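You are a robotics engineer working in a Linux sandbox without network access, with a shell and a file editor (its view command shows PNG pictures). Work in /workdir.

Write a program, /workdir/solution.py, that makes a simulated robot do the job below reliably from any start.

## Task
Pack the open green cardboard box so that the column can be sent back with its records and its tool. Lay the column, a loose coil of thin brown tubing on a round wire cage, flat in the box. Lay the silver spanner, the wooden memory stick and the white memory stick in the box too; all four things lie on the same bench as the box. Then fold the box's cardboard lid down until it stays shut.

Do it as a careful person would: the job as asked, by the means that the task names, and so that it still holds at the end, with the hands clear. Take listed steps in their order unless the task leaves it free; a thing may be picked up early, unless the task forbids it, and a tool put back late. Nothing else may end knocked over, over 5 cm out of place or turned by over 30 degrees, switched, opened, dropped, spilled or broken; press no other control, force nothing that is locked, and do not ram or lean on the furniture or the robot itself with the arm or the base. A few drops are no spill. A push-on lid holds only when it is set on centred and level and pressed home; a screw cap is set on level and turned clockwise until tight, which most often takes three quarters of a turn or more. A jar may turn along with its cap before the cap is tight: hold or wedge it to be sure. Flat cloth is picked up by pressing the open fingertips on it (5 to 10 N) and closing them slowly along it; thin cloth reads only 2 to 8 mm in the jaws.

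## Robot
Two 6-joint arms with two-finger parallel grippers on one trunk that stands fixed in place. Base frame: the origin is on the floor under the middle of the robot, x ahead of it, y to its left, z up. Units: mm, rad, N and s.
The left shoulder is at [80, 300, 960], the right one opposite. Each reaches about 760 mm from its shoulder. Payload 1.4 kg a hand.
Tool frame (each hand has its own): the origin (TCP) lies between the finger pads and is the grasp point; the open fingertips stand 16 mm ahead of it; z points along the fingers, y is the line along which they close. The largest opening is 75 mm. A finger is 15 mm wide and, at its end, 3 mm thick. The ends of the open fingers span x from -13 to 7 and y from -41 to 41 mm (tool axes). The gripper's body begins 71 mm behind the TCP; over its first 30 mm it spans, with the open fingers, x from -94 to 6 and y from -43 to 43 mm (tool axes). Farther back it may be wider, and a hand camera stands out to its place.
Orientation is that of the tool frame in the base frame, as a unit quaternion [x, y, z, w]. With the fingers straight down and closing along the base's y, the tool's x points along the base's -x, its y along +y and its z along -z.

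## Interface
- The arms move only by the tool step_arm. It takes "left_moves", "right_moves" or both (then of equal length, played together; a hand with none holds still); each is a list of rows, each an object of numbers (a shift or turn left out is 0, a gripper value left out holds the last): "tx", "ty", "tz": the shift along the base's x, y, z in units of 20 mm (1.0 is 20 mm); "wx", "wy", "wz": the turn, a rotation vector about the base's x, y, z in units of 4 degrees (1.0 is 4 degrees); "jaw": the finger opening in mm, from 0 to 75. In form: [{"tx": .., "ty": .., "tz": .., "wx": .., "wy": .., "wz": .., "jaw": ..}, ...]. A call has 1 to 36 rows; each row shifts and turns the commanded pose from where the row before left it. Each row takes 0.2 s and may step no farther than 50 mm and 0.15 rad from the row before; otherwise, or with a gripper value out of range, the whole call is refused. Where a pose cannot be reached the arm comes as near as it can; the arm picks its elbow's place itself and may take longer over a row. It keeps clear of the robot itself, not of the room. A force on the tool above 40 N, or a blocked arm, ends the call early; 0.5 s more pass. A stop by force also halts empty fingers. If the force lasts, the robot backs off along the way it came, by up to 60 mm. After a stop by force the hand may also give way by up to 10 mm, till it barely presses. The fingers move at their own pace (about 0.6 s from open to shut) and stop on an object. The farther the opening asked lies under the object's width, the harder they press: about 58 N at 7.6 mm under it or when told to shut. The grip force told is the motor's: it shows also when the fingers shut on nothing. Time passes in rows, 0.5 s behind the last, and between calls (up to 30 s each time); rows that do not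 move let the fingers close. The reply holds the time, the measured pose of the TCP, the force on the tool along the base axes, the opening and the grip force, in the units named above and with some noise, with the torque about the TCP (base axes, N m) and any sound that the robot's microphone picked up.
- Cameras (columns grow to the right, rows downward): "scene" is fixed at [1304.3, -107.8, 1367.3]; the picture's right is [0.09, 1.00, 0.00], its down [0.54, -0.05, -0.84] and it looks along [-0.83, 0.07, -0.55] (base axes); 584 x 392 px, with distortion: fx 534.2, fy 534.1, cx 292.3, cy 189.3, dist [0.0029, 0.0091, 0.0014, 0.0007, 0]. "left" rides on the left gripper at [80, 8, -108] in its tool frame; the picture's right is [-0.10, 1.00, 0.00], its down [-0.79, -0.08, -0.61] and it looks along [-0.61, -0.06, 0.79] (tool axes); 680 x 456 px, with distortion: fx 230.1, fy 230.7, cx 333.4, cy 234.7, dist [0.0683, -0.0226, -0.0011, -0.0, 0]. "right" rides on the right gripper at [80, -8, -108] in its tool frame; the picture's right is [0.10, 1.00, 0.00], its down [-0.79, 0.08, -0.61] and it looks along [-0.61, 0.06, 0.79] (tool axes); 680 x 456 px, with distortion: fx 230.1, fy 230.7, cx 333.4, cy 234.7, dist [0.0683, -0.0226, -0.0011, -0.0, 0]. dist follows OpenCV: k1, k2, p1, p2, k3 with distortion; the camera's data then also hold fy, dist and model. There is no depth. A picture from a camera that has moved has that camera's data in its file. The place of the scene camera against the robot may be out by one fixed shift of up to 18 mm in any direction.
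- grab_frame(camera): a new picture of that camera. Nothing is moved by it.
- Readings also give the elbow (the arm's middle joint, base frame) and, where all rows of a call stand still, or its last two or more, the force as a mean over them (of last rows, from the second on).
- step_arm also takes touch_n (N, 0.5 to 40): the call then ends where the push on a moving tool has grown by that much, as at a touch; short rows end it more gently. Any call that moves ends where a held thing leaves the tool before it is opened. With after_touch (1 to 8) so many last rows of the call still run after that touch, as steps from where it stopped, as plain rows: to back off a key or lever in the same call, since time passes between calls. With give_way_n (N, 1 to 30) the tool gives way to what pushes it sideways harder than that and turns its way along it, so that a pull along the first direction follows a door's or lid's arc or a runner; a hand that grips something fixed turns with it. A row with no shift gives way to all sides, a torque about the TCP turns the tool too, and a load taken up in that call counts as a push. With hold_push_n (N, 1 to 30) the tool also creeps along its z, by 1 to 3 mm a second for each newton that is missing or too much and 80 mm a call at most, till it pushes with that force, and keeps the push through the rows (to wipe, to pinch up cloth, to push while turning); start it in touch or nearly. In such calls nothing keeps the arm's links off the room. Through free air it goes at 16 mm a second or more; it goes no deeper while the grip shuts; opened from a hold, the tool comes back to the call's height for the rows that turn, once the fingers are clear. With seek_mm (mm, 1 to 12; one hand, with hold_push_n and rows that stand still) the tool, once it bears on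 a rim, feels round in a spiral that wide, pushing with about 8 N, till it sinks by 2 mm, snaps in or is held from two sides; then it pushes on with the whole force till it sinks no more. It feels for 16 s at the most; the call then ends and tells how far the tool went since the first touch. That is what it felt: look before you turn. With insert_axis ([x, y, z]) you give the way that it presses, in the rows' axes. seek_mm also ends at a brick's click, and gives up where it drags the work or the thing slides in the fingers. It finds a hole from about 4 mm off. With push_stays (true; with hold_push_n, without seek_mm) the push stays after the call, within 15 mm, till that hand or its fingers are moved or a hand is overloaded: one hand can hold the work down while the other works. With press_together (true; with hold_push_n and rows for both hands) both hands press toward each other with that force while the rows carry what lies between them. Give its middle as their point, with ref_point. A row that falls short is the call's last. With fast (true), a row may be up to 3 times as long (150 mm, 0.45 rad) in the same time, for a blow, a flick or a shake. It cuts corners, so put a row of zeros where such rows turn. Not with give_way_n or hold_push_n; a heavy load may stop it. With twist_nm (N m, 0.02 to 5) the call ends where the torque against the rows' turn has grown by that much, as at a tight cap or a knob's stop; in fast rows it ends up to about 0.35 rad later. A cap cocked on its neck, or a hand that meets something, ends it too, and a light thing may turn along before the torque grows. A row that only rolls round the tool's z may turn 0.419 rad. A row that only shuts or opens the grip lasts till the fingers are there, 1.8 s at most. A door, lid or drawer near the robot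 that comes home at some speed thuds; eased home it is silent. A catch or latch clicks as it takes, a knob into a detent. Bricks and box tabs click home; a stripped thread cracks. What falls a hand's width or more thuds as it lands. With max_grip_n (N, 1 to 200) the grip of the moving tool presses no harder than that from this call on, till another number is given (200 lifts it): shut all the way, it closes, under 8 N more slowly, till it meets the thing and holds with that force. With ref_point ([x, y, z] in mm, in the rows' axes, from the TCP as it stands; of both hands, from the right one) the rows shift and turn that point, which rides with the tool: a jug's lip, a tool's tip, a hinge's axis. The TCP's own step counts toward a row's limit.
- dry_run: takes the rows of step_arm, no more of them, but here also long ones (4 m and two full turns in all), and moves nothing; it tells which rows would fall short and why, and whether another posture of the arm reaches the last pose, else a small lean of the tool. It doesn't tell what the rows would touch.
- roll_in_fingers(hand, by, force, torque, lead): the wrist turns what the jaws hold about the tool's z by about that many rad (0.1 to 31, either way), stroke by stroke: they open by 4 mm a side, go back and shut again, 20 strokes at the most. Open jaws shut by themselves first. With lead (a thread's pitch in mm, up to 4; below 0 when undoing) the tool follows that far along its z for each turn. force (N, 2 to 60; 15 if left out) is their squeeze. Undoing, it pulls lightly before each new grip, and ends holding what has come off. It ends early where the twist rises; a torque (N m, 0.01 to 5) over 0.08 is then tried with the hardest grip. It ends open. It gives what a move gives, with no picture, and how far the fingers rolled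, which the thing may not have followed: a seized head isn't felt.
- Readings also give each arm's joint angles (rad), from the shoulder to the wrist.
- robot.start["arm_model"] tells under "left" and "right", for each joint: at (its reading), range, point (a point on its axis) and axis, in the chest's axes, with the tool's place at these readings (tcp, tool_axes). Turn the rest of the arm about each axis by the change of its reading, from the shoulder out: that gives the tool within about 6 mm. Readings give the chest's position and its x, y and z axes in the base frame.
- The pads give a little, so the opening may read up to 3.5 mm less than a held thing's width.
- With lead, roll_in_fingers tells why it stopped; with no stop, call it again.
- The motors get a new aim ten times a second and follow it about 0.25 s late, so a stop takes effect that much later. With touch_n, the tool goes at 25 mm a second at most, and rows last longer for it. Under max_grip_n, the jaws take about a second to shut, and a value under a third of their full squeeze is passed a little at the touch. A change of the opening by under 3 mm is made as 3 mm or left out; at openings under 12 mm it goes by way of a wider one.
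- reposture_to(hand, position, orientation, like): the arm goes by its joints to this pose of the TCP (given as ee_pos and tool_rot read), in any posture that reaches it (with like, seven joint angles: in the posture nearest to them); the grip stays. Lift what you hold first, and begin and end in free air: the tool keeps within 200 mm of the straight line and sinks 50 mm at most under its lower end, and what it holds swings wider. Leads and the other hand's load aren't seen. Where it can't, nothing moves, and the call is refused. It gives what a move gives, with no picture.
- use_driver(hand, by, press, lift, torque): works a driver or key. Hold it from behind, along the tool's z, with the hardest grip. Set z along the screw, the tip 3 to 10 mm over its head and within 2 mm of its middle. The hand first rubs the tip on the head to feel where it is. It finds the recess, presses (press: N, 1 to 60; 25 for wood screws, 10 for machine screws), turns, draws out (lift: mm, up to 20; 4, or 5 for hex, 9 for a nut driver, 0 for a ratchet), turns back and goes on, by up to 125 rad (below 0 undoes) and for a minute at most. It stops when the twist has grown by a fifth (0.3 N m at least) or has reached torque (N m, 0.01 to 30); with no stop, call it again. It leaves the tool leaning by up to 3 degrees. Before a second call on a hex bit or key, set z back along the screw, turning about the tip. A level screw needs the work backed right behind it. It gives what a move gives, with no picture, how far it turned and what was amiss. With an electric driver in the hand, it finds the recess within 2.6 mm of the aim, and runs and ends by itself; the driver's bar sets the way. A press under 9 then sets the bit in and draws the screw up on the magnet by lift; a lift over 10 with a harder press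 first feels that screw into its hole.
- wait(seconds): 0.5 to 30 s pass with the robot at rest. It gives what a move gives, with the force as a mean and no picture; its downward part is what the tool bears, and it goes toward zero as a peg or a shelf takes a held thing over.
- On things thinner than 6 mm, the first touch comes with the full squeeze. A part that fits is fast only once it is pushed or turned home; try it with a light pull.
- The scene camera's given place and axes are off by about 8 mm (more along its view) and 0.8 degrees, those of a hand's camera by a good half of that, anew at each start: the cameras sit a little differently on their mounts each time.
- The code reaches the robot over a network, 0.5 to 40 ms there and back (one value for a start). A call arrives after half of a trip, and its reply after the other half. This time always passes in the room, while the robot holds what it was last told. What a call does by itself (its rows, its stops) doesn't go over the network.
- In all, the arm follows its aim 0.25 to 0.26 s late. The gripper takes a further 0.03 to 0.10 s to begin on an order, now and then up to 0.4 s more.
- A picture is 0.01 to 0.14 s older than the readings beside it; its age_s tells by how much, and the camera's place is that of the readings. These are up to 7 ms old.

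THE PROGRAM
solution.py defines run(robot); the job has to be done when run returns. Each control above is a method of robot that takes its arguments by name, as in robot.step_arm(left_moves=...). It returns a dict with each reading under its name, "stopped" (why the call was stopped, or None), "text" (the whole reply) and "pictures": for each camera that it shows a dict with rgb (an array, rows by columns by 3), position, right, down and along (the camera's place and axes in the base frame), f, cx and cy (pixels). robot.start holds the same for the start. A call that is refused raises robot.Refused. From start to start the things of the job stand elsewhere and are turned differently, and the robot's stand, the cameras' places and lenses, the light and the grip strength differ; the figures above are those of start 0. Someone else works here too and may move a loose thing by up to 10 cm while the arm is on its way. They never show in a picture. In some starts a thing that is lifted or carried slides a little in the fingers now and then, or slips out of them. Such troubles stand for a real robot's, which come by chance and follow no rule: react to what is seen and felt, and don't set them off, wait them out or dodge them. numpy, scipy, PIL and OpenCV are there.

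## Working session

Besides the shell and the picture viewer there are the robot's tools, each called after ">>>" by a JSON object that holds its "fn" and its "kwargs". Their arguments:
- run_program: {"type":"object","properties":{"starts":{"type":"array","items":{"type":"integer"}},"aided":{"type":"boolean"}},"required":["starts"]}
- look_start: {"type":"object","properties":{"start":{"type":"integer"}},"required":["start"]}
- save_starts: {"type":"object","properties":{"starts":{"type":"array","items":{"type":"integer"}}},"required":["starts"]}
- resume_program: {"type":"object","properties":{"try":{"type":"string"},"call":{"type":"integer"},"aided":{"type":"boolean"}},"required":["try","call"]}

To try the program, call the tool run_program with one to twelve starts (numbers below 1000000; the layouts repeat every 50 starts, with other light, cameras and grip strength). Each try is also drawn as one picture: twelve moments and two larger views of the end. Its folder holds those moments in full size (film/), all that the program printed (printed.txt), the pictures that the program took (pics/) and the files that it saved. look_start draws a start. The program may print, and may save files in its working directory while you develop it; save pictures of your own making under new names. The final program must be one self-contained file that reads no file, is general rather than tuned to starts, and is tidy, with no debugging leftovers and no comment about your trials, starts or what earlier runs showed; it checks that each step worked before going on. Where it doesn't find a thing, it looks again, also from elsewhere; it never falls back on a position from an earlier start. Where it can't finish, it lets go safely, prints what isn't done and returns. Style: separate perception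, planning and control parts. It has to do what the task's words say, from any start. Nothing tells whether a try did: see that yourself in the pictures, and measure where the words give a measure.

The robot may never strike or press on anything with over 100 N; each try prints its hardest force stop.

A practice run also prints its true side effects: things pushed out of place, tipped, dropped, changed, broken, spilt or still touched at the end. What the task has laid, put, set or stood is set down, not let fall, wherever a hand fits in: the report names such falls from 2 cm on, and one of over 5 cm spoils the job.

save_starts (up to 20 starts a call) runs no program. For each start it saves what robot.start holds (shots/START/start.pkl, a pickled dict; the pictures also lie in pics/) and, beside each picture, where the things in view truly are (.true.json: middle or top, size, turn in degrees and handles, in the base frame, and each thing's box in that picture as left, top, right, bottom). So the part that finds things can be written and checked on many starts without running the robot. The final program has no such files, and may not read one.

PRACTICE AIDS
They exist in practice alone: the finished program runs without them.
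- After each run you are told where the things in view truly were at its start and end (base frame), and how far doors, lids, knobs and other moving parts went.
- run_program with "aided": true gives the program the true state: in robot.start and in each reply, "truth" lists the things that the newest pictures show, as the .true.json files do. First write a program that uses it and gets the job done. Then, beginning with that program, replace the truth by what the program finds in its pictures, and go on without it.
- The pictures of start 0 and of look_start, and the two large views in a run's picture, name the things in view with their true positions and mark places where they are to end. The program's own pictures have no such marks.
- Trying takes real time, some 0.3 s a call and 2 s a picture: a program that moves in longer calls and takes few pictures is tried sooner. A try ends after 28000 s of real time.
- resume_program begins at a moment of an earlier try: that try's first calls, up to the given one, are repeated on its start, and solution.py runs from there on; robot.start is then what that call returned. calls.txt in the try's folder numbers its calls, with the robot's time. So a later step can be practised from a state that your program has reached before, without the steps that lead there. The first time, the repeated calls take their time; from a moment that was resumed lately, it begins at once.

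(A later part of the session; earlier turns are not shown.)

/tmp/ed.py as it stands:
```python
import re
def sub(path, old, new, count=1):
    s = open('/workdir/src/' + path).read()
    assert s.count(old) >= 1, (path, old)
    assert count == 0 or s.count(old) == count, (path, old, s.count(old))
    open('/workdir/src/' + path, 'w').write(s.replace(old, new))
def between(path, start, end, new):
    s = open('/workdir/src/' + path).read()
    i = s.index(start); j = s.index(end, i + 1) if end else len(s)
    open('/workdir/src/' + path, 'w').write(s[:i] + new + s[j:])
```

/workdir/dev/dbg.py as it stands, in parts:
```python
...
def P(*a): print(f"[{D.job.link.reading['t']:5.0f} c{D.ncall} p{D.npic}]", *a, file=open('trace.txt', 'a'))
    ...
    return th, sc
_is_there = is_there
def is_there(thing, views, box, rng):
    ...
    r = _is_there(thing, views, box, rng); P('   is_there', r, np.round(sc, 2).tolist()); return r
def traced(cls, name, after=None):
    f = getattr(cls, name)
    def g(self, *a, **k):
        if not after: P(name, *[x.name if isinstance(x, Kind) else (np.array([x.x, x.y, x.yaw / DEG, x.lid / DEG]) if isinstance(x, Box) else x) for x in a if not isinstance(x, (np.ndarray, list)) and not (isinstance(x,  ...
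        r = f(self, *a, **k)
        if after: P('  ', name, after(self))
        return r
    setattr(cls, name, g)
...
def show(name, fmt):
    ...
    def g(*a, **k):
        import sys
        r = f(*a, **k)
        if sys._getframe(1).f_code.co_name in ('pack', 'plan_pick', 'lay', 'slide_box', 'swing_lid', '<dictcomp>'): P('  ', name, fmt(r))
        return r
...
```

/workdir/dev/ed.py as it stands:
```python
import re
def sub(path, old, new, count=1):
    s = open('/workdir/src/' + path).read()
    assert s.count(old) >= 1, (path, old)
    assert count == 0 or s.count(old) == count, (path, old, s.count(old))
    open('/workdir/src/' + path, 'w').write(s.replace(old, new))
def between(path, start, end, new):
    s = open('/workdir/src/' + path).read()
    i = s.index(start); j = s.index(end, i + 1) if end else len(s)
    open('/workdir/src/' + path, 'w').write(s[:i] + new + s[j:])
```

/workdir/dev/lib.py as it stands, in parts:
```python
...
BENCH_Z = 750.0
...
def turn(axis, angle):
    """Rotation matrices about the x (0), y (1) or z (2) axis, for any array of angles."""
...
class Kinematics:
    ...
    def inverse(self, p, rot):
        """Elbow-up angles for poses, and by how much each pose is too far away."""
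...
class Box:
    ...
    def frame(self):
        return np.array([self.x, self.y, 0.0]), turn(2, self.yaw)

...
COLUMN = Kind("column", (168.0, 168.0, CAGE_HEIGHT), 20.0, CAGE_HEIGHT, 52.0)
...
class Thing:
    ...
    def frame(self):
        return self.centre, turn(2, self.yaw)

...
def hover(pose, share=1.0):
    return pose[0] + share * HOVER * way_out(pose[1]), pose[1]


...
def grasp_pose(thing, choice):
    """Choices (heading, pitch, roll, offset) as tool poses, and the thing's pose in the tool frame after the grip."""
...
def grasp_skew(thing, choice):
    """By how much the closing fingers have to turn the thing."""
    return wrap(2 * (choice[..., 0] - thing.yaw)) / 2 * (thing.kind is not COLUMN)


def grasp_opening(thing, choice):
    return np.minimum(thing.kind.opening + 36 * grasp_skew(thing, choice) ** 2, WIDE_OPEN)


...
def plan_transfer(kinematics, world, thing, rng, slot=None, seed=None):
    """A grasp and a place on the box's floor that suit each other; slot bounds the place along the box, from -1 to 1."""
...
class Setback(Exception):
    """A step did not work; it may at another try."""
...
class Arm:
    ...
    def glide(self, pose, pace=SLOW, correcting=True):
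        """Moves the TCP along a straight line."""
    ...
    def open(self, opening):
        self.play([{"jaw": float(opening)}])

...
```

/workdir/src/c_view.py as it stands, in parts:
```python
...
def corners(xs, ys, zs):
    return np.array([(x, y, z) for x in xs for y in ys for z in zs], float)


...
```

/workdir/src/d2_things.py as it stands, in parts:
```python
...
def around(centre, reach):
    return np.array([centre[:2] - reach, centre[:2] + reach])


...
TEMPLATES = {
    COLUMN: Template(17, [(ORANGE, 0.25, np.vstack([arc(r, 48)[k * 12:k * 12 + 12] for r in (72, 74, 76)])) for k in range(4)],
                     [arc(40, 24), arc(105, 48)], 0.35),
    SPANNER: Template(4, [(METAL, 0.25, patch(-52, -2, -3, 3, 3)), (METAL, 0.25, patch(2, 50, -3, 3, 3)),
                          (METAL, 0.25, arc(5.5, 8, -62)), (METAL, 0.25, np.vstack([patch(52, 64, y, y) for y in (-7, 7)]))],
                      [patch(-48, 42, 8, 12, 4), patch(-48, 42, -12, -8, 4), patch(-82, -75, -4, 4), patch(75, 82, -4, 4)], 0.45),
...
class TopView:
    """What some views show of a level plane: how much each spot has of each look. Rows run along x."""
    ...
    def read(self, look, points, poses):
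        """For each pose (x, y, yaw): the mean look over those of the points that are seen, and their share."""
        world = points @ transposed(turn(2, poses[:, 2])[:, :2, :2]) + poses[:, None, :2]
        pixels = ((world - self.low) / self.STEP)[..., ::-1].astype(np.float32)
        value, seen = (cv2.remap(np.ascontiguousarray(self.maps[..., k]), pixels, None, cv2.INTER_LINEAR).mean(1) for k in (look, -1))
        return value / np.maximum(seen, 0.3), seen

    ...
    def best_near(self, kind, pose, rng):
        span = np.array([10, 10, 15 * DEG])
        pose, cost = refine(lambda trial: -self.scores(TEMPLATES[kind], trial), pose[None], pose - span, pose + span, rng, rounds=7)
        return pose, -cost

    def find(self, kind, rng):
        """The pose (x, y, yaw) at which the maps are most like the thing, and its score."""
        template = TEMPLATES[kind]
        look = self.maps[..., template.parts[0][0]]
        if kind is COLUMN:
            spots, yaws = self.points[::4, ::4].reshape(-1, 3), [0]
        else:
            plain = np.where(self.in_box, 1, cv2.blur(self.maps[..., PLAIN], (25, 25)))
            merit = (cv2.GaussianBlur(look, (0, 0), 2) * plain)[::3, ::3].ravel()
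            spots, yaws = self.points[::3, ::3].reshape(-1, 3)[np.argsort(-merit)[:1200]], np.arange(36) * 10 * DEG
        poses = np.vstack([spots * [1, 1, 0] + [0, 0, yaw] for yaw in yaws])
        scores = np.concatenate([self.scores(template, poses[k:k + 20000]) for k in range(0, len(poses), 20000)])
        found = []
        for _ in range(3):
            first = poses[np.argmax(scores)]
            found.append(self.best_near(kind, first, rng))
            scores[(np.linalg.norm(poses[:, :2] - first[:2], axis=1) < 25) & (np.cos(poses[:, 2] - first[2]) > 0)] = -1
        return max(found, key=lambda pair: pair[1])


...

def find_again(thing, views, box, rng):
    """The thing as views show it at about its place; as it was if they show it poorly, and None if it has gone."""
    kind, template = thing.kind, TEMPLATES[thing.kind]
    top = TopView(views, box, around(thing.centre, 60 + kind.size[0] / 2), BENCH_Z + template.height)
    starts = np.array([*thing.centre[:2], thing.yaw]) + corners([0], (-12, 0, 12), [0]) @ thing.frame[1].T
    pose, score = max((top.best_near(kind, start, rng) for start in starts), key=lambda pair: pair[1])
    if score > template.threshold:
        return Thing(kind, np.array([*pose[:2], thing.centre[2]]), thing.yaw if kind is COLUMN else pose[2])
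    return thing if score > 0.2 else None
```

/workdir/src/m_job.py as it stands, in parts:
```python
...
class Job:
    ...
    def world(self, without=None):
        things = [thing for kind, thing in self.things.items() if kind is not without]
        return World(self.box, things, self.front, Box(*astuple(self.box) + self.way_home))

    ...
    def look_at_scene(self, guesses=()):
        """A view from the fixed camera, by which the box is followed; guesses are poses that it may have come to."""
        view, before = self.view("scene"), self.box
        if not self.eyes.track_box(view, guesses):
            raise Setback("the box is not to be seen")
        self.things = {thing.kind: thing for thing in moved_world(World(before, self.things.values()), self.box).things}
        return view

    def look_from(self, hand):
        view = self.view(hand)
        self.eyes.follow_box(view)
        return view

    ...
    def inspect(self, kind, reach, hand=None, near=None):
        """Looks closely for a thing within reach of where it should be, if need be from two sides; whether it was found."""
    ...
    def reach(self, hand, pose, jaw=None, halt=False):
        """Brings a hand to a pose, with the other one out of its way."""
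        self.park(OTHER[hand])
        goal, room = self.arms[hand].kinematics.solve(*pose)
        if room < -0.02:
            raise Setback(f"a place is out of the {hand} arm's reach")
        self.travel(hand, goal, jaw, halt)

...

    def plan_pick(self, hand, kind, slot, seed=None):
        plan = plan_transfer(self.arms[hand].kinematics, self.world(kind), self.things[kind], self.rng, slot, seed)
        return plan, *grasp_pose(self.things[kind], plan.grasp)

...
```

```bash
cd /workdir; cat > /tmp/e5.py <<'EOF'
import sys; sys.path.insert(0,'/workdir/dev')
from ed import *
between('d2_things.py','def find_again',None,'''def misplacement(thing, views, box, rng):
    """From where a thing is thought to be to where views show it: zero if they show it poorly, None if it has gone."""
    kind, template = thing.kind, TEMPLATES[thing.kind]
    top = TopView(views, box, around(thing.centre, 60 + kind.size[0] / 2), BENCH_Z + template.height)
    starts = np.array([*thing.centre[:2], thing.yaw]) + corners([0], (-12, 0, 12), [0]) @ thing.frame[1].T
    pose, score = max((top.best_near(kind, start, rng) for start in starts), key=lambda pair: pair[1])
    return (pose - thing.centre) * [1, 1, 0] * (score > template.threshold) if score > 0.2 else None


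''')
between('m_job.py','    def plan_pick(','        if kind is COLUMN:\n            arm.glide(pose)','''    def aim_at(self, hand, kind, slot):
        """Brings the open hand over a thing and makes sure that it still lies there; gives the plan for it."""
        kinematics = self.arms[hand].kinematics
        plan = first = plan_transfer(kinematics, self.world(kind), self.things[kind], self.rng, slot)
        for again in (False, True):
            before = self.things[kind]
            if not self.inspect(kind, 110, hand, kinematics.inverse(*hover(grasp_pose(before, plan.grasp)[0], 2))[0]):
                raise Setback(f"the {kind.name} is not where it was seen")
            thing = self.things[kind]
            plan = plan_transfer(kinematics, self.world(kind), thing, self.rng, slot, plan)
            if plan.cost > first.cost + 15:
                raise Setback(f"the {kind.name} lies less handily than it did")
            self.reach(hand, hover(grasp_pose(thing, plan.grasp)[0]), grasp_opening(thing, plan.grasp))
            error = misplacement(thing, [self.look_at_scene(), self.look_from(hand)], self.box, self.rng)
            if error is not None:
                across = turn(2, plan.grasp[0] - grasp_skew(thing, plan.grasp))[:, 1]       # from here this is seen best
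                self.things[kind] = replace(thing, centre=thing.centre + across * (across @ error))
            if error is not None or (again and np.linalg.norm(thing.centre - before.centre) < 10):
                return plan
        raise Setback(f"the {kind.name} keeps being moved")

    def pick(self, hand, kind, slot):
        arm, plan = self.arms[hand], self.aim_at(hand, kind, slot)
        pose, hold = grasp_pose(self.things[kind], plan.grasp)
        arm.glide(hover(pose))
''')
s=open('/workdir/dev/dbg.py').read()
i=s.index('_is_there = is_there');j=s.index('def traced')
s=s[:i]+'''_misplacement = misplacement
def misplacement(*a):
    r = _misplacement(*a); P('   is_there', r); return r
'''+s[j:]
s=s.replace("'plan_pick'","'aim_at'")
open('/workdir/dev/dbg.py','w').write(s)
EOF
python /tmp/e5.py; dev/build.sh dev/dbg.py; cat src/c_view.py src/f_path.py
```

```text
# ======================================================================================
# Perception: pictures and the box
# ======================================================================================

# Sections through a finger: (z, least x, thickness there, thickness at x = 6), in the tool frame.
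FINGER_SECTIONS = ((16, -5, 3, 3), (0, -16, 5, 6), (-20, -30, 9, 13), (-40, -58, 14, 24), (-55, -92, 17, 33),
                   (-66, -92, 17, 33))


def corners(xs, ys, zs):
    return np.array([(x, y, z) for x in xs for y in ys for z in zs], float)


def hand_solids(jaw):
    """Convex pieces of the hand that its own camera sees, as corner points in the tool frame."""
    solids = [corners((-94, 4), (-44, 44), (-88, -62)), corners((-70, -15), (-30, 30), (-150, -80))]
    for side in (1, -1):
        rings = [np.array([(x0, 0, z), (6, 0, z), (6, thick, z), (x0, thin, z)]) for z, x0, thin, thick in FINGER_SECTIONS]
        solids += [(np.vstack(pair) + [0, jaw / 2, 0]) * [1, side, 1] for pair in zip(rings, rings[1:])]
    return solids


class Lens:
    def __init__(self, picture):
        self.focal = np.array([picture["f"], picture.get("fy", picture["f"])])
        self.centre = np.array([picture["cx"], picture["cy"]])
        self.dist = np.array(picture.get("dist", np.zeros(5)), float)
        self.size = np.array(picture["rgb"].shape[1::-1])

    def project(self, local):
        """Pixels of points in the camera's frame; those behind or far beside it land far outside."""
        xy = local[..., :2] / np.maximum(local[..., 2:], 1e-3)
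        x, y = np.moveaxis(xy, -1, 0)
        k1, k2, p1, p2, k3 = self.dist
        r2 = np.minimum(x * x + y * y, 3.6)
        bent = xy * (1 + r2 * (k1 + r2 * (k2 + r2 * k3)))[..., None]
        x, y = np.clip(x, -2, 2), np.clip(y, -2, 2)
        bent += np.stack([2 * p1 * x * y + p2 * (r2 + 2 * x * x), p1 * (r2 + 2 * y * y) + 2 * p2 * x * y], -1)
        return np.clip(bent * self.focal + self.centre, -5000, 5000)

    def sees(self, pixels, border=2):
        return np.all((pixels >= border) & (pixels < self.size - 1 - border), -1)


def sample(image, pixels):
    flat = pixels.reshape(-1, pixels.shape[-2], 2).astype(np.float32)
    values = cv2.remap(image, flat[..., 0], flat[..., 1], cv2.INTER_LINEAR, borderMode=cv2.BORDER_REPLICATE)
    return values.reshape(pixels.shape[:-1] + image.shape[2:])


def told_pose(picture):
    return np.array(picture["position"], float), np.array([picture[k] for k in ("right", "down", "along")]).T


def bench_colour(picture):
    """The colour of the bench in front of the robot, or None if the picture shows too little of it."""
    grid = np.array([(x, y, BENCH_Z) for x in range(440, 740, 6) for y in range(-520, 440, 6)])
    lens = Lens(picture)
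    position, axes = told_pose(picture)
    pixels = lens.project((grid - position) @ axes)
    columns, rows = pixels[lens.sees(pixels)].astype(int).T
    colours = picture["rgb"][rows, columns].astype(np.float32)
    bright = colours.sum(1)
    if len(colours) < 300:
        return None
    light = (bright > 0.7 * np.percentile(picture["rgb"].sum(2), 97)) & (colours.max(1) < 252)
    if light.sum() < 200:
        return None
    level = np.median(bright[light])
    return np.median(colours[light] / bright[light, None], 0).astype(np.float32) * level


class View:
    """A picture, with colours scaled so that the bench is 1, and what was read beside it."""

    def __init__(self, camera, picture, white, angles, jaws):
        self.camera, self.angles, self.jaws = camera, angles, jaws
        self.lens = Lens(picture)
        self.pose = self.told = told_pose(picture)
        self.colour = picture["rgb"].astype(np.float32) / white
        self.hidden = np.zeros(self.colour.shape[:2], np.uint8)
        red, green, blue = np.moveaxis(cv2.GaussianBlur(self.colour, (0, 0), 0.8), -1, 0)
        self.green = np.minimum(green - 0.7 * red - 0.3 * blue, 1.25 * green - blue) / (green + 0.08)

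    def local(self, points, pose=None):
        position, axes = pose or self.pose
        return (points - position) @ axes

    def project(self, points, pose=None):
        return self.lens.project(self.local(points, pose))

    def hide_balls(self, centres, radii):
        local = self.local(centres)
        for pixel, point, radius in zip(self.lens.project(local), local, radii):
            if point[2] > 1.5 * radius:
                size = radius * self.lens.focal[0] * np.linalg.norm(point) / point[2] ** 2
                cv2.circle(self.hidden, tuple(int(v) for v in pixel), int(size) + 2, 1, -1)

    def hide_solids(self, solids, rim):
        for solid in solids:
            hull = cv2.convexHull(self.project(solid).astype(np.int32))
            cv2.fillConvexPoly(self.hidden, hull, 1)
            cv2.polylines(self.hidden, [hull], True, 1, 2 * rim)


def box_solids(box):
    """The box's hull and its lid, each as (origin, rotation, low corner, high corner)."""
    return [(*box.frame, np.array([*-BOX_HALF, BENCH_Z]), np.array([*BOX_HALF, RIM_Z])),
            (*box.lid_frame(), np.array([-BOX_HALF[0], 0, -1.0]), np.array([BOX_HALF[0], LID_LENGTH, 1.0]))]


def rays_hit(solid, eye, points, reach=np.inf):
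    """Whether the rays from the eye through the points meet the solid, within reach times their length."""
    origin, rot, low, high = solid
    start, way = (eye - origin) @ rot, (points - eye) @ rot + 1e-9
    near, far = (low - start) / way, (high - start) / way
    enter, leave = np.minimum(near, far).max(-1), np.maximum(near, far).min(-1)
    return (enter < leave) & (leave > 0) & (enter < reach)


def outline(box, eye):
    """Points on the outline that box and lid show to an eye: (solid's index, point in its frame, edge's axis)."""
    solids, found = box_solids(box), [np.empty((0, 5))]
    for index, (origin, rot, low, high) in enumerate(solids):
        local_eye, bounds = (eye - origin) @ rot, np.array([low, high])
        facing = np.array([local_eye < low, local_eye > high])
        for axis in range(3):
            i, j = (axis + 1) % 3, (axis + 2) % 3
            for a, b in np.ndindex(2, 2):
                if facing[a, i] != facing[b, j] and high[axis] - low[axis] > 20:
                    steps = np.arange(low[axis] + 5, high[axis] - 3, 7.0)
                    rows = np.tile([0.0, 0, 0, index, axis], (len(steps), 1))
                    rows[:, axis], rows[:, i], rows[:, j] = steps, bounds[a, i], bounds[b, j]
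                    other, pad = solids[1 - index], -0.5 if index and box.lid < LID_NEARLY_SHUT else 3
                    padded = (*other[:2], other[2] - pad, other[3] + pad)
                    found.append(rows[~rays_hit(padded, eye, rows[:, :3] @ rot.T + origin)])
    rows = np.vstack(found)
    return rows[:, 3].astype(int), rows[:, :3], rows[:, 4].astype(int)


def on_solids(box, index, points):
    origins, rots = (np.array(part) for part in list(zip(*box_solids(box)))[:2])
    return rotate(rots[index], points) + origins[index]


@dataclass
class Edges:
    """Where points of the box's outline were seen in a picture."""
    index: np.ndarray
    points: np.ndarray
    pixels: np.ndarray
    normals: np.ndarray
    expected: int

    def misses(self, view, pose, box):
        return np.sum((view.project(on_solids(box, self.index, self.points), pose) - self.pixels) * self.normals, -1)


def strongest_peaks(profiles, merit, offsets):
    """For each profile the offset of its peak of highest merit, and whether it has one."""
    merit = merit * (profiles >= np.roll(profiles, 1, 1)) * (profiles > np.roll(profiles, -1, 1))
    rows, best = np.arange(len(merit)), np.argmax(merit, 1).clip(1, len(offsets) - 2)
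    before, at, after = (profiles[rows, best + k] for k in (-1, 0, 1))
    return offsets[best] + 0.25 * np.clip((before - after) / np.minimum(before - 2 * at + after, -1e-9), -1, 1), merit[rows, best] > 0


def find_edges(view, box, reach):
    """Searches across the expected outline, up to reach pixels, for the step from green to anything else."""
    index, points, axis = outline(box, view.pose[0])
    world = on_solids(box, index, points)
    pixels = view.project(world)
    keep = view.lens.sees(pixels, 4) & (view.local(world)[:, 2] > 25)
    keep[keep] = view.hidden[tuple(pixels[keep].astype(int).T[::-1])] == 0
    index, points, axis, world, pixels = (a[keep] for a in (index, points, axis, world, pixels))
    if not keep.any():
        return Edges(index, points, pixels, pixels, 0)
    along = unit(view.project(on_solids(box, index, points + np.eye(3)[axis])) - pixels)
    middles = np.array([(low + high) / 2 for _, _, low, high in box_solids(box)])[index]
    inward = view.project(on_solids(box, index, points + 0.02 * (middles - points))) - pixels
    normals = along[:, ::-1] * [1, -1]
    normals *= -np.sign(np.sum(normals * inward, -1, keepdims=True))

    offsets = np.arange(-reach - 4, reach + 4.1, 0.5)
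    line = pixels[:, None] + offsets[:, None] * normals[:, None]
    strip = line + np.array([-1.5, 0, 1.5])[:, None, None, None] * along[:, None]
    green, colour = sample(view.green, strip).mean(0), sample(view.colour, strip).mean(0)
    blind = ndimage.maximum_filter1d((sample(view.hidden, line) > 0) | ~view.lens.sees(line, 0), 13, axis=1)
    green = ndimage.uniform_filter1d(green, 3, axis=1)
    inner = np.roll(ndimage.maximum_filter1d(green, 5, axis=1), 4, 1)
    outer = np.roll(ndimage.uniform_filter1d(green, 5, axis=1), -6, 1)
    contrast = np.linalg.norm(ndimage.gaussian_filter1d(colour, 1.4, axis=1, order=1), axis=-1)
    good = (inner - outer > 0.04) & (inner > 0.04) & (outer < 0.05) & (contrast > 0.012) & ~blind & (np.abs(offsets) <= reach)
    merit = good * np.sqrt(contrast * np.abs(inner - outer)) * (2 + offsets / reach * (reach > 8))
    shift, hit = strongest_peaks(contrast, merit, offsets)
    return Edges(index[hit], points[hit], (pixels + shift[:, None] * normals)[hit], normals[hit], len(hit))


def guess_box(view, lids):
    """The few poses of the box whose silhouettes best cover the green in a picture, the best first."""
    green = cv2.morphologyEx((view.green > 0.055).astype(np.uint8), cv2.MORPH_OPEN, np.ones((2, 2), np.uint8))
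    green = ndimage.binary_fill_holes(cv2.morphologyEx(green, cv2.MORPH_CLOSE, np.ones((5, 5), np.uint8)))
    gain = np.where(green, 1, np.where(view.hidden, 0, -0.8)).astype(np.float32)
    gain = cv2.resize(gain, None, fx=0.25, fy=0.25, interpolation=cv2.INTER_AREA)

    def scores(box, shifts):
        solids = [corners(*zip(low, high)) @ rot.T + origin for origin, rot, low, high in box_solids(box)]
        for pair in np.round((view.project(np.array(solids) + shifts[:, None, None]) - 1.5) * 4).astype(np.int32):
            mask = np.zeros(gain.shape, np.uint8)
            for pixels in pair:
                cv2.fillConvexPoly(mask, cv2.convexHull(pixels), 1, shift=4)
            yield cv2.mean(gain, mask)[0] * cv2.countNonZero(mask)

    def best(box, shifts):
        found = list(scores(box, shifts))
        x, y, _ = shifts[np.argmax(found)]
        return max(found), replace(box, x=box.x + x, y=box.y + y)

    coarse = corners(np.arange(360, 800, 40), np.arange(-320, 360, 40), [0])
    fine = corners(*[np.arange(-24, 25, 8)] * 2, [0])
    found = [best(best(Box(0, 0, yaw * DEG, lid), coarse)[1], fine) for yaw in range(-180, 180, 8) for lid in lids]
    kept = []
    for _, box in sorted(found, key=lambda pair: -pair[0]):
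        if all(abs(wrap(box.yaw - other.yaw)) > 20 * DEG or box.lid != other.lid for other in kept):
            kept.append(box)
    return kept[:4]


# The finger's two edges that its camera sees against the room; y counts from the pad.
FINGER_OUTLINES = (((-49.7, 2.1, -37.9), (-28.4, 1.1, -11.3), (-17.7, 0.5, 1.7), (-5.4, 0.7, 16.2), (2, 1, 17.6)),
                   ((6.7, 3.1, 14), (6.3, 5.9, 0.4), (6.8, 7.7, -12.1), (7.6, 15, -31.9)))


def find_fingers(view, mount, reach):
    """Points of the fingers' outline, the pixels at which the dark ends there, their normals, and how many were sought."""
    pairs = np.array([pair for line in FINGER_OUTLINES for pair in zip(line, line[1:])]) + [0, view.jaws[view.camera] / 2, 0]
    pairs = np.repeat(np.vstack([pairs, pairs * [1, -1, 1]]), 4, axis=0)
    way = pairs[:, 1] - pairs[:, 0]
    points = pairs[:, 0] + way * np.resize([0.125, 0.375, 0.625, 0.875], len(way))[:, None]
    pixels = view.project(points, mount)
    normals = unit(view.project(points + unit(way), mount) - pixels)[:, ::-1] * [1, -1] * np.sign(points[:, 1:2])
    offsets = np.arange(-reach - 3, reach + 3.1, 0.5)
    grey = sample(view.colour.mean(2), pixels[:, None] + offsets[:, None] * normals[:, None])
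    slope = ndimage.gaussian_filter1d(grey, 1.4, axis=1, order=1)
    good = (np.roll(grey, 5, 1) < 0.35) & (np.roll(grey, -5, 1) > 0.45) & (np.abs(offsets) <= reach)
    shift, hit = strongest_peaks(slope, good * slope, offsets)
    return points[hit], (pixels + shift[:, None] * normals)[hit], normals[hit], len(hit)


# ======================================================================================
# Planning: paths
# ======================================================================================

JOINT_REACH = np.array([550.0, 500.0, 380.0, 260.0, 200.0, 130.0])    # mm that the hand sweeps per rad


def sweep(dq):
    return np.linalg.norm(dq * JOINT_REACH, axis=-1)


def resample(path, step=None, count=None):
    along = np.r_[0, np.cumsum(sweep(np.diff(path, axis=0)) + 1e-6)]
    at = np.linspace(0, along[-1], count or int(along[-1] / step) + 2)
    return np.column_stack([np.interp(at, along, joint) for joint in path.T])


def connect(body, start, goal, margin, rng, tries=400):
    """A path that keeps the margin, by two random trees that grow toward each other."""
    kin = body.kinematics
    low = np.maximum(kin.low + 0.05, np.minimum(start, goal) - [0.5, 0.9, 0.6, 1.2, 1.0, 1.5])
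    high = np.minimum(kin.high - 0.05, np.maximum(start, goal) + [0.5, 0.3, 1.0, 0.8, 1.0, 1.5])

    def grow(tree, target):
        nodes, parents = tree
        near = int(np.argmin(sweep(np.array(nodes) - target)))
        line = resample(np.array([nodes[near], target]), 9)[1:]
        blocked = np.flatnonzero(body.clearance(line) < margin)
        free = line[:blocked[0]] if len(blocked) else line
        for q in free[::-5][::-1]:
            nodes.append(q)
            parents.append(near)
            near = len(nodes) - 1
        return len(free) > 0, len(blocked) == 0

    def branch(tree):
        nodes, parents = tree
        index, line = len(nodes) - 1, []
        while index >= 0:
            line.append(nodes[index])
            index = parents[index]
        return line

    trees = ([start], [-1]), ([goal], [-1])
    if grow(trees[0], goal)[1]:
        return np.array([start, goal])
    for attempt in range(tries):
        own, other = trees[attempt % 2], trees[1 - attempt % 2]
        target = rng.uniform(low, high)
        if attempt % 4 < 2:
            target = own[0][rng.integers(len(own[0]))] + rng.normal(size=6) * 70 / JOINT_REACH
        if grow(own, np.clip(target, kin.low + 0.05, kin.high - 0.05))[0] and grow(other, own[0][-1])[1]:
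            return np.array(branch(trees[0])[::-1] + branch(trees[1]))
    return None


def relax(body, path, margin, wanted=45.0, rounds=120):
    """Shortens a path like a rubber band while it is pushed off whatever is near."""
    kin = body.kinematics
    probes = np.vstack([np.zeros(6), np.diag(0.5 / JOINT_REACH)])

    def strain(q):
        near = np.maximum(wanted - body.gaps(q), 0) / wanted
        return 40 * (near ** 6).sum(-1) ** 0.5 + 300 * np.maximum(0.25 - kin.room(q), 0) ** 2

    for level in (70, 35, 18):
        count = int(np.clip(sweep(np.diff(path, axis=0)).sum() / level, 4, 44))
        for _ in range(rounds // 3):
            trial = resample(path, count=count)
            value = strain(trial[1:-1, None] + probes)
            push = (value[:, :1] - value[:, 1:]) / 0.5
            spacing = sweep(trial[1] - trial[0])
            pull = (trial[:-2] + trial[2:] - 2 * trial[1:-1]) * JOINT_REACH
            step = 0.35 * pull + np.clip(push * spacing ** 2 / 150, -3, 3)
            moved = trial.copy()
            moved[1:-1] = np.clip(trial[1:-1] + step / JOINT_REACH, kin.low + 0.03, kin.high - 0.03)
            if body.clearance(resample(moved, 9)).min() < margin:
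                moved = trial + 0.3 * (moved - trial)
                if body.clearance(resample(moved, 9)).min() < margin:
                    break
            path = moved
    return path


def plan_path(body, start, goal, rng):
    """Joint angles from start to goal, as clear of everything as can be had; None if there is no way."""
    ends = body.clearance(np.array([start, goal])).min()
    for margin in (20, 12, 7, 3):
        margin = min(margin, ends - 2)
        path = connect(body, start, goal, margin, rng)
        if path is not None:
            return relax(body, shorten(body, path, margin), margin - 1)
    return None


def shorten(body, path, margin):
    kept, index = [path[0]], 0
    while index < len(path) - 1:
        index = next((j for j in range(len(path) - 1, index + 1, -1)
                      if body.clearance(resample(path[[index, j]], 9)).min() >= margin), index + 1)
        kept.append(path[index])
    return np.array(kept)
```

>>> {"fn": "run_program", "kwargs": {"starts": [7,30,12,16,1,33,2,5,8,9,10,11], "aided": true}}

```text
start 7: the program ran to its end; ended at 562 s after 404 calls; force stops 0; side effects: none; picture: runs/014_start7/film.png
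truly, at the start (base frame, mm): capillary column middle [704.0, 359.0, 767.0], turned 147.0 degrees; column box top [550.0, -2.0, 753.0], turned 89.0 degrees; wooden memory stick middle [647.0, -239.0, 755.0], turned 7.0 degrees; white memory stick middle [575.0, -393.0, 754.0], turned -113.0 degrees; 10 mm spanner middle [695.0, -399.0, 753.0], turned 105.0 degrees; column box lid middle [461.0, 0.0, 955.0], turned to 79.9 degrees (shut 0.0, open 100.0); column box middle [550.0, -2.0, 799.0], turned 89.0 degrees
truly, at the end (base frame, mm): capillary column middle [543.0, 59.0, 771.0], turned 46.0 degrees; column box top [546.0, -2.0, 753.0], turned 88.0 degrees; wooden memory stick middle [549.0, 88.0, 759.0], turned 6.0 degrees; white memory stick middle [509.0, -113.0, 758.0], turned -2.0 degrees; 10 mm spanner middle [555.0, -75.0, 757.0], turned -6.0 degrees; column box lid middle [546.0, -2.0, 849.0], turned to -0.0 degrees (shut 0.0, open 100.0)
truly, parts that move: column box lid turns from 0 (shut) to 100 (open) degrees: 79.9 at the start, -0 to 90.9 on the way, -0 at the end; vortex switch turns from -10 (shut) to 10 (open) degrees: -10 at the start, -10 to -10 on the way, -10 at the end
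Setback: the right arm is held up
Setback: the white memory stick is not seen lying in the box
Setback: the white memory stick is not where it was seen
The box is packed and shut.

start 30: the program ran to its end; ended at 271 s after 215 calls; force stops 0; side effects: none; picture: runs/014_start30/film.png
truly, at the start (base frame, mm): capillary column middle [534.0, 305.0, 767.0], turned -61.0 degrees; column box top [529.0, -10.0, 753.0], turned -74.0 degrees; wooden memory stick middle [345.0, -149.0, 755.0], turned -10.0 degrees; white memory stick middle [443.0, -317.0, 754.0], turned -103.0 degrees; 10 mm spanner middle [555.0, -317.0, 753.0], turned 138.0 degrees; column box lid middle [614.0, 14.0, 955.0], turned to 79.9 degrees (shut 0.0, open 100.0); column box middle [529.0, -10.0, 799.0], turned -74.0 degrees; headspace cap middle [755.0, -260.0, 821.0], turned -90.0 degrees; headspace cap middle [755.0, -364.0, 821.0], turned -90.0 degrees; headspace cap middle [763.0, -312.0, 821.0], turned -90.0 degrees; headspace vial middle [755.0, -260.0, 787.0], turned -90.0 degrees; headspace vial middle [755.0, -364.0, 787.0], turned -90.0 degrees; headspace vial middle [763.0, -312.0, 787.0], turned -90.0 degrees; vial cap middle [754.0, -200.0, 782.0], turned -90.0 degrees; vial cap middle [754.0, -143.0, 782.0], turned -90.0 degrees; lab beaker middle [765.0, -450.0, 797.0], turned -90.0 degrees
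truly, at the end (base frame, mm): capillary column middle [514.0, 32.0, 771.0], turned -7.0 degrees; column box top [529.0, -11.0, 753.0], turned -74.0 degrees; wooden memory stick middle [511.0, 22.0, 759.0], turned 25.0 degrees; white memory stick middle [484.0, -87.0, 758.0], turned -73.0 degrees; 10 mm spanner middle [527.0, -103.0, 757.0], turned -134.0 degrees; column box lid middle [529.0, -11.0, 849.0], turned to -0.0 degrees (shut 0.0, open 100.0); microfibre cloth middle [463.0, -812.0, 753.0], its own corners [[364.0, -710.0, 753.0], [359.0, -904.0, 753.0], [555.0, -911.0, 753.0], [560.0, -716.0, 754.0]], 100% lying open
truly, parts that move: column box lid turns from 0 (shut) to 100 (open) degrees: 79.9 at the start, -0 to 79.9 on the way, -0 at the end
The box is packed and shut.

start 12: the program ran to its end; ended at 360 s after 268 calls; force stops 0; side effects: none; picture: runs/014_start12/film.png
truly, at the start (base frame, mm): capillary column middle [422.0, 391.0, 767.0], turned -129.0 degrees; column box top [557.0, 28.0, 753.0], turned 3.0 degrees; wooden memory stick middle [368.0, -300.0, 755.0], turned 99.0 degrees; white memory stick middle [329.0, -245.0, 754.0], turned 179.0 degrees; 10 mm spanner middle [549.0, -309.0, 753.0], turned 152.0 degrees; column box lid middle [552.0, 117.0, 955.0], turned to 79.9 degrees (shut 0.0, open 100.0); column box middle [557.0, 28.0, 799.0], turned 3.0 degrees; headspace cap middle [755.0, -260.0, 821.0], turned -90.0 degrees; headspace cap middle [755.0, -364.0, 821.0], turned -90.0 degrees; headspace cap middle [763.0, -312.0, 821.0], turned -90.0 degrees; headspace vial middle [755.0, -260.0, 787.0], turned -90.0 degrees; headspace vial middle [755.0, -364.0, 787.0], turned -90.0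 degrees; headspace vial middle [763.0, -312.0, 787.0], turned -90.0 degrees; vial cap middle [754.0, -200.0, 782.0], turned -90.0 degrees; sample vial middle [754.0, -200.0, 768.0], turned -90.0 degrees; vial cap middle [754.0, -143.0, 782.0], turned -90.0 degrees
truly, at the end (base frame, mm): column box lid middle [556.0, 28.0, 849.0], turned to -0.0 degrees (shut 0.0, open 100.0); microfibre cloth middle [463.0, -812.0, 753.0], its own corners [[364.0, -710.0, 753.0], [359.0, -904.0, 753.0], [555.0, -911.0, 753.0], [560.0, -716.0, 754.0]], 100% lying open
truly, parts that move: column box lid turns from 0 (shut) to 100 (open) degrees: 79.9 at the start, -0 to 96.8 on the way, -0 at the end
Setback: the right arm was stopped in row 15 (right hand): the held thing left the tool; the commanded pose is now the measured one
Setback: the right arm was stopped in row 3 (right hand): the held thing left the tool; the commanded pose is now the measured one
The box is packed and shut.

start 16: the program ran to its end; ended at 351 s after 252 calls; force stops 0; side effects: none; picture: runs/014_start16/film.png
truly, at the start (base frame, mm): capillary column middle [605.0, 337.0, 767.0], turned 171.0 degrees; column box top [591.0, -100.0, 753.0], turned -134.0 degrees; wooden memory stick middle [491.0, -413.0, 755.0], turned -138.0 degrees; white memory stick middle [403.0, -440.0, 754.0], turned 94.0 degrees; 10 mm spanner middle [586.0, -439.0, 753.0], turned 60.0 degrees; column box lid middle [655.0, -162.0, 955.0], turned to 79.9 degrees (shut 0.0, open 100.0); column box middle [591.0, -100.0, 799.0], turned -134.0 degrees; headspace cap middle [805.0, -310.0, 821.0], turned -90.0 degrees; headspace vial middle [805.0, -310.0, 787.0], turned -90.0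 degrees; vial cap middle [804.0, -250.0, 782.0], turned -90.0 degrees; headspace cap middle [813.0, -362.0, 821.0], turned -90.0 degrees; headspace cap middle [805.0, -414.0, 821.0], turned -90.0 degrees; vial cap middle [804.0, -193.0, 782.0], turned -90.0 degrees; headspace vial middle [813.0, -362.0, 787.0], turned -90.0 degrees; headspace vial middle [805.0, -414.0, 787.0], turned -90.0 degrees; vial cap middle [804.0, -150.0, 782.0], turned -90.0 degrees
truly, at the end (base frame, mm): column box lid middle [595.0, -101.0, 849.0], turned to -0.0 degrees (shut 0.0, open 100.0)
truly, parts that move: column box lid turns from 0 (shut) to 100 (open) degrees: 79.9 at the start, -0 to 79.9 on the way, -0 at the end; vortex switch turns from -10 (shut) to 10 (open) degrees: -10 at the start, -10 to -10 on the way, -10 at the end
The box is packed and shut.

start 1: the program ran to its end; ended at 394 s after 284 calls; force stops 0; side effects: none; picture: runs/014_start1/film.png
truly, at the start (base frame, mm): capillary column middle [610.0, 363.0, 767.0], turned -173.0 degrees; column box top [659.0, 25.0, 753.0], turned 85.0 degrees; wooden memory stick middle [445.0, -121.0, 755.0], turned 5.0 degrees; white memory stick middle [474.0, -374.0, 754.0], turned -26.0 degrees; 10 mm spanner middle [656.0, -248.0, 753.0], turned 105.0 degrees; column box lid middle [571.0, 32.0, 955.0], turned to 79.9 degrees (shut 0.0, open 100.0); column box middle [659.0, 25.0, 799.0], turned 85.0 degrees
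truly, at the end (base frame, mm): capillary column middle [653.0, 76.0, 771.0], turned 123.0 degrees; white memory stick middle [723.0, -78.0, 758.0], turned -13.0 degrees; column box lid middle [656.0, 28.0, 849.0], turned to -0.0 degrees (shut 0.0, open 100.0); microfibre cloth middle [563.0, -762.0, 753.0], its own corners [[464.0, -660.0, 753.0], [459.0, -854.0, 753.0], [655.0, -861.0, 753.0], [660.0, -666.0, 754.0]], 100% lying open
truly, parts that move: column box lid turns from 0 (shut) to 100 (open) degrees: 79.9 at the start, -0 to 100 on the way, -0 at the end
Setback: the right arm was stopped in row 3 (right hand): the held thing left the tool; the commanded pose is now the measured one
The box is packed and shut.

start 33: the program ran to its end; ended at 394 s after 272 calls; force stops 0; side effects: none; picture: runs/014_start33/film.png
truly, at the start (base frame, mm): capillary column middle [594.0, 414.0, 767.0], turned -148.0 degrees; column box top [619.0, 76.0, 753.0], turned -124.0 degrees; wooden memory stick middle [595.0, -156.0, 755.0], turned 150.0 degrees; white memory stick middle [585.0, -320.0, 754.0], turned -100.0 degrees; 10 mm spanner middle [677.0, -301.0, 753.0], turned -119.0 degrees; column box lid middle [693.0, 27.0, 955.0], turned to 79.9 degrees (shut 0.0, open 100.0)
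truly, at the end (base frame, mm): capillary column middle [635.0, 106.0, 771.0], turned -159.0 degrees; column box top [617.0, 74.0, 753.0], turned -123.0 degrees; wooden memory stick middle [634.0, 125.0, 759.0], turned 129.0 degrees; 10 mm spanner middle [574.0, 16.0, 757.0], turned 151.0 degrees; column box lid middle [617.0, 74.0, 849.0], turned to -0.0 degrees (shut 0.0, open 100.0); microfibre cloth middle [563.0, -762.0, 753.0], its own corners [[464.0, -660.0, 753.0], [459.0, -854.0, 753.0], [655.0, -861.0, 753.0], [660.0, -666.0, 754.0]], 100% lying open
truly, parts that move: column box lid turns from 0 (shut) to 100 (open) degrees: 79.9 at the start, -0 to 79.9 on the way, -0 at the end; vortex switch turns from -10 (shut) to 10 (open) degrees: -10 at the start, -10 to -10 on the way, -10 at the end
Setback: the spanner lies less handily than it did
Setback: the right arm was stopped in row 1 (right hand): the held thing left the tool; the commanded pose is now the measured one
The box is packed and shut.

start 2: the program ran to its end; ended at 417 s after 301 calls; force stops 0; side effects: none; picture: runs/014_start2/film.png
truly, at the start (base frame, mm): capillary column middle [446.0, 296.0, 767.0], turned 177.0 degrees; column box top [576.0, 3.0, 753.0], turned 90.0 degrees; wooden memory stick middle [453.0, -376.0, 755.0], turned 148.0 degrees; white memory stick middle [552.0, -211.0, 754.0], turned -160.0 degrees; 10 mm spanner middle [598.0, -327.0, 753.0], turned 41.0 degrees; column box lid middle [487.0, 3.0, 955.0], turned to 79.9 degrees (shut 0.0, open 100.0); column box middle [576.0, 3.0, 799.0], turned 90.0 degrees; headspace cap middle [805.0, -260.0, 821.0], turned -90.0 degrees; headspace cap middle [805.0, -364.0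, 821.0], turned -90.0 degrees; headspace cap middle [813.0, -312.0, 821.0], turned -90.0 degrees; headspace vial middle [805.0, -260.0, 787.0], turned -90.0 degrees; headspace vial middle [805.0, -364.0, 787.0], turned -90.0 degrees; headspace vial middle [813.0, -312.0, 787.0], turned -90.0 degrees; vial cap middle [804.0, -200.0, 782.0], turned -90.0 degrees; sample vial middle [804.0, -200.0, 768.0], turned -90.0 degrees; vial cap middle [804.0, -143.0, 782.0], turned -90.0 degrees
truly, at the end (base frame, mm): column box lid middle [574.0, 5.0, 849.0], turned to -0.0 degrees (shut 0.0, open 100.0)
truly, parts that move: column box lid turns from 0 (shut) to 100 (open) degrees: 79.9 at the start, -0 to 91.9 on the way, -0 at the end; vortex switch turns from -10 (shut) to 10 (open) degrees: -10 at the start, -10 to -10 on the way, -10 at the end
The box is packed and shut.

start 5: the program ran to its end; ended at 382 s after 262 calls; force stops 0; side effects: none; picture: runs/014_start5/film.png
truly, at the start (base frame, mm): capillary column middle [635.0, 443.0, 767.0], turned 63.0 degrees; column box top [572.0, 24.0, 753.0], turned 155.0 degrees; wooden memory stick middle [451.0, -184.0, 755.0], turned -49.0 degrees; white memory stick middle [488.0, -349.0, 754.0], turned 45.0 degrees; 10 mm spanner middle [625.0, -307.0, 753.0], turned -45.0 degrees; column box lid middle [534.0, -56.0, 955.0], turned to 79.9 degrees (shut 0.0, open 100.0); column box middle [572.0, 24.0, 799.0], turned 155.0 degrees
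truly, at the end (base frame, mm): capillary column middle [611.0, -2.0, 771.0], turned 92.0 degrees; column box top [572.0, 24.0, 753.0], turned 155.0 degrees; column box lid middle [572.0, 24.0, 849.0], turned to -0.0 degrees (shut 0.0, open 100.0); microfibre cloth middle [563.0, -762.0, 753.0], its own corners [[464.0, -660.0, 753.0], [459.0, -854.0, 753.0], [655.0, -861.0, 753.0], [660.0, -666.0, 754.0]], 100% lying open
truly, parts that move: column box lid turns from 0 (shut) to 100 (open) degrees: 79.9 at the start, -0 to 80.6 on the way, -0 at the end
Setback: the spanner is not where it was seen
The box is packed and shut.

start 8: the program ran to its end; ended at 316 s after 230 calls; force stops 0; side effects: none; picture: runs/014_start8/film.png
truly, at the start (base frame, mm): capillary column middle [504.0, 388.0, 767.0], turned -84.0 degrees; column box top [634.0, 111.0, 753.0], turned -2.0 degrees; wooden memory stick middle [508.0, -145.0, 755.0], turned -104.0 degrees; white memory stick middle [467.0, -251.0, 754.0], turned 2.0 degrees; 10 mm spanner middle [678.0, -236.0, 753.0], turned -146.0 degrees; column box lid middle [637.0, 200.0, 955.0], turned to 79.9 degrees (shut 0.0, open 100.0)
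truly, at the end (base frame, mm): capillary column middle [685.0, 113.0, 771.0], turned -138.0 degrees; wooden memory stick middle [677.0, 108.0, 759.0], turned -108.0 degrees; column box lid middle [634.0, 111.0, 849.0], turned to -0.0 degrees (shut 0.0, open 100.0); microfibre cloth middle [563.0, -762.0, 753.0], its own corners [[464.0, -660.0, 753.0], [459.0, -854.0, 753.0], [655.0, -861.0, 753.0], [660.0, -666.0, 754.0]], 100% lying open
truly, parts that move: column box lid turns from 0 (shut) to 100 (open) degrees: 79.9 at the start, -0 to 95.5 on the way, -0 at the end
The box is packed and shut.

start 9: the program ran to its end; ended at 273 s after 215 calls; force stops 0; side effects: none; picture: runs/014_start9/film.png
truly, at the start (base frame, mm): capillary column middle [444.0, 303.0, 767.0], turned 14.0 degrees; column box top [555.0, -19.0, 753.0], turned -16.0 degrees; wooden memory stick middle [518.0, -220.0, 755.0], turned -167.0 degrees; white memory stick middle [389.0, -392.0, 754.0], turned -130.0 degrees; 10 mm spanner middle [538.0, -360.0, 753.0], turned 61.0 degrees; column box lid middle [580.0, 66.0, 955.0], turned to 79.9 degrees (shut 0.0, open 100.0); column box middle [555.0, -19.0, 799.0], turned -16.0 degrees; headspace cap middle [805.0, -260.0, 821.0], turned -90.0 degrees; headspace cap middle [805.0, -364.0, 821.0], turned -90.0 degrees; headspace cap middle [813.0, -312.0, 821.0], turned -90.0 degrees; headspace vial middle [805.0, -260.0, 787.0], turned -90.0 degrees; headspace vial middle [805.0, -364.0, 787.0], turned -90.0 degrees; headspace vial middle [813.0, -312.0, 787.0], turned -90.0 degrees; vial cap middle [804.0, -200.0, 782.0], turned -90.0 degrees; vial cap middle [804.0, -143.0, 782.0], turned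 -90.0 degrees
truly, at the end (base frame, mm): capillary column middle [605.0, -26.0, 771.0], turned 27.0 degrees; white memory stick middle [442.0, -18.0, 758.0], turned -107.0 degrees; column box lid middle [555.0, -19.0, 849.0], turned to -0.0 degrees (shut 0.0, open 100.0)
truly, parts that move: column box lid turns from 0 (shut) to 100 (open) degrees: 79.9 at the start, -0 to 96.1 on the way, -0 at the end
The box is packed and shut.

start 10: the program ran to its end; ended at 375 s after 271 calls; force stops 0; side effects: none; picture: runs/014_start10/film.png
truly, at the start (base frame, mm): capillary column middle [596.0, 324.0, 767.0], turned 129.0 degrees; column box top [522.0, -20.0, 753.0], turned 87.0 degrees; wooden memory stick middle [493.0, -283.0, 755.0], turned -64.0 degrees; white memory stick middle [502.0, -233.0, 754.0], turned -81.0 degrees; 10 mm spanner middle [547.0, -362.0, 753.0], turned 159.0 degrees; column box lid middle [433.0, -15.0, 955.0], turned to 79.9 degrees (shut 0.0, open 100.0); column box middle [522.0, -20.0, 799.0], turned 87.0 degrees; headspace cap middle [805.0, -310.0, 821.0], turned -90.0 degrees; headspace vial middle [805.0, -310.0, 787.0], turned -90.0 degrees; vial cap middle [804.0, -250.0, 782.0], turned -90.0 degrees; headspace cap middle [813.0, -362.0, 821.0], turned -90.0 degrees; vial cap middle [804.0, -193.0, 782.0], turned -90.0 degrees; headspace vial middle [813.0, -362.0, 787.0], turned -90.0 degrees; vial cap middle [804.0, -150.0, 782.0], turned -90.0 degrees
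truly, at the end (base frame, mm): column box lid middle [518.0, -19.0, 849.0], turned to -0.0 degrees (shut 0.0, open 100.0)
truly, parts that move: column box lid turns from 0 (shut) to 100 (open) degrees: 79.9 at the start, -0 to 91.3 on the way, -0 at the end
The box is packed and shut.

start 11: the program ran to its end; ended at 317 s after 246 calls; force stops 0; side effects: none; picture: runs/014_start11/film.png
truly, at the start (base frame, mm): capillary column middle [501.0, 324.0, 767.0], turned 101.0 degrees; column box top [578.0, -4.0, 753.0], turned -99.0 degrees; wooden memory stick middle [434.0, -313.0, 755.0], turned 116.0 degrees; white memory stick middle [407.0, -230.0, 754.0], turned 9.0 degrees; 10 mm spanner middle [513.0, -381.0, 753.0], turned -98.0 degrees; column box lid middle [666.0, -18.0, 955.0], turned to 79.9 degrees (shut 0.0, open 100.0); column box middle [578.0, -4.0, 799.0], turned -99.0 degrees; headspace cap middle [805.0, -310.0, 821.0], turned -90.0 degrees; headspace vial middle [805.0, -310.0, 787.0], turned -90.0 degrees; vial cap middle [804.0, -250.0, 782.0], turned -90.0 degrees; headspace cap middle [813.0, -362.0, 821.0], turned -90.0 degrees; headspace cap middle [805.0, -414.0, 821.0], turned -90.0 degrees; vial cap middle [804.0, -193.0, 782.0], turned -90.0 degrees; headspace vial middle [813.0, -362.0, 787.0], turned -90.0 degrees; headspace vial middle [805.0, -414.0, 787.0], turned -90.0 degrees; vial cap middle [804.0, -150.0, 782.0], turned -90.0 degrees
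truly, at the end (base frame, mm): capillary column middle [582.0, 45.0, 771.0], turned 63.0 degrees; white memory stick middle [530.0, -106.0, 758.0], turned 170.0 degrees; column box lid middle [580.0, -1.0, 849.0], turned to -0.0 degrees (shut 0.0, open 100.0)
truly, parts that move: column box lid turns from 0 (shut) to 100 (open) degrees: 79.9 at the start, -0 to 100 on the way, -0 at the end; pad zero key slides from 0 (shut) to 3 (open) mm: -0 at the start, -0 to -0 on the way, -0 at the end; right key slides from 0 (shut) to 3 (open) mm: -0 at the start, -0 to -0 on the way, -0 at the end; down key slides from 0 (shut) to 3 (open) mm: -0 at the start, -0 to -0 on the way, -0 at the end; pad dot key slides from 0 (shut) to 3 (open) mm: -0 at the start, -0 to -0 on the way, -0 at the end; left key slides from 0 (shut) to 3 (open) mm: -0 at the start, -0 to -0 on the way, -0 at the end
The box is packed and shut.
```

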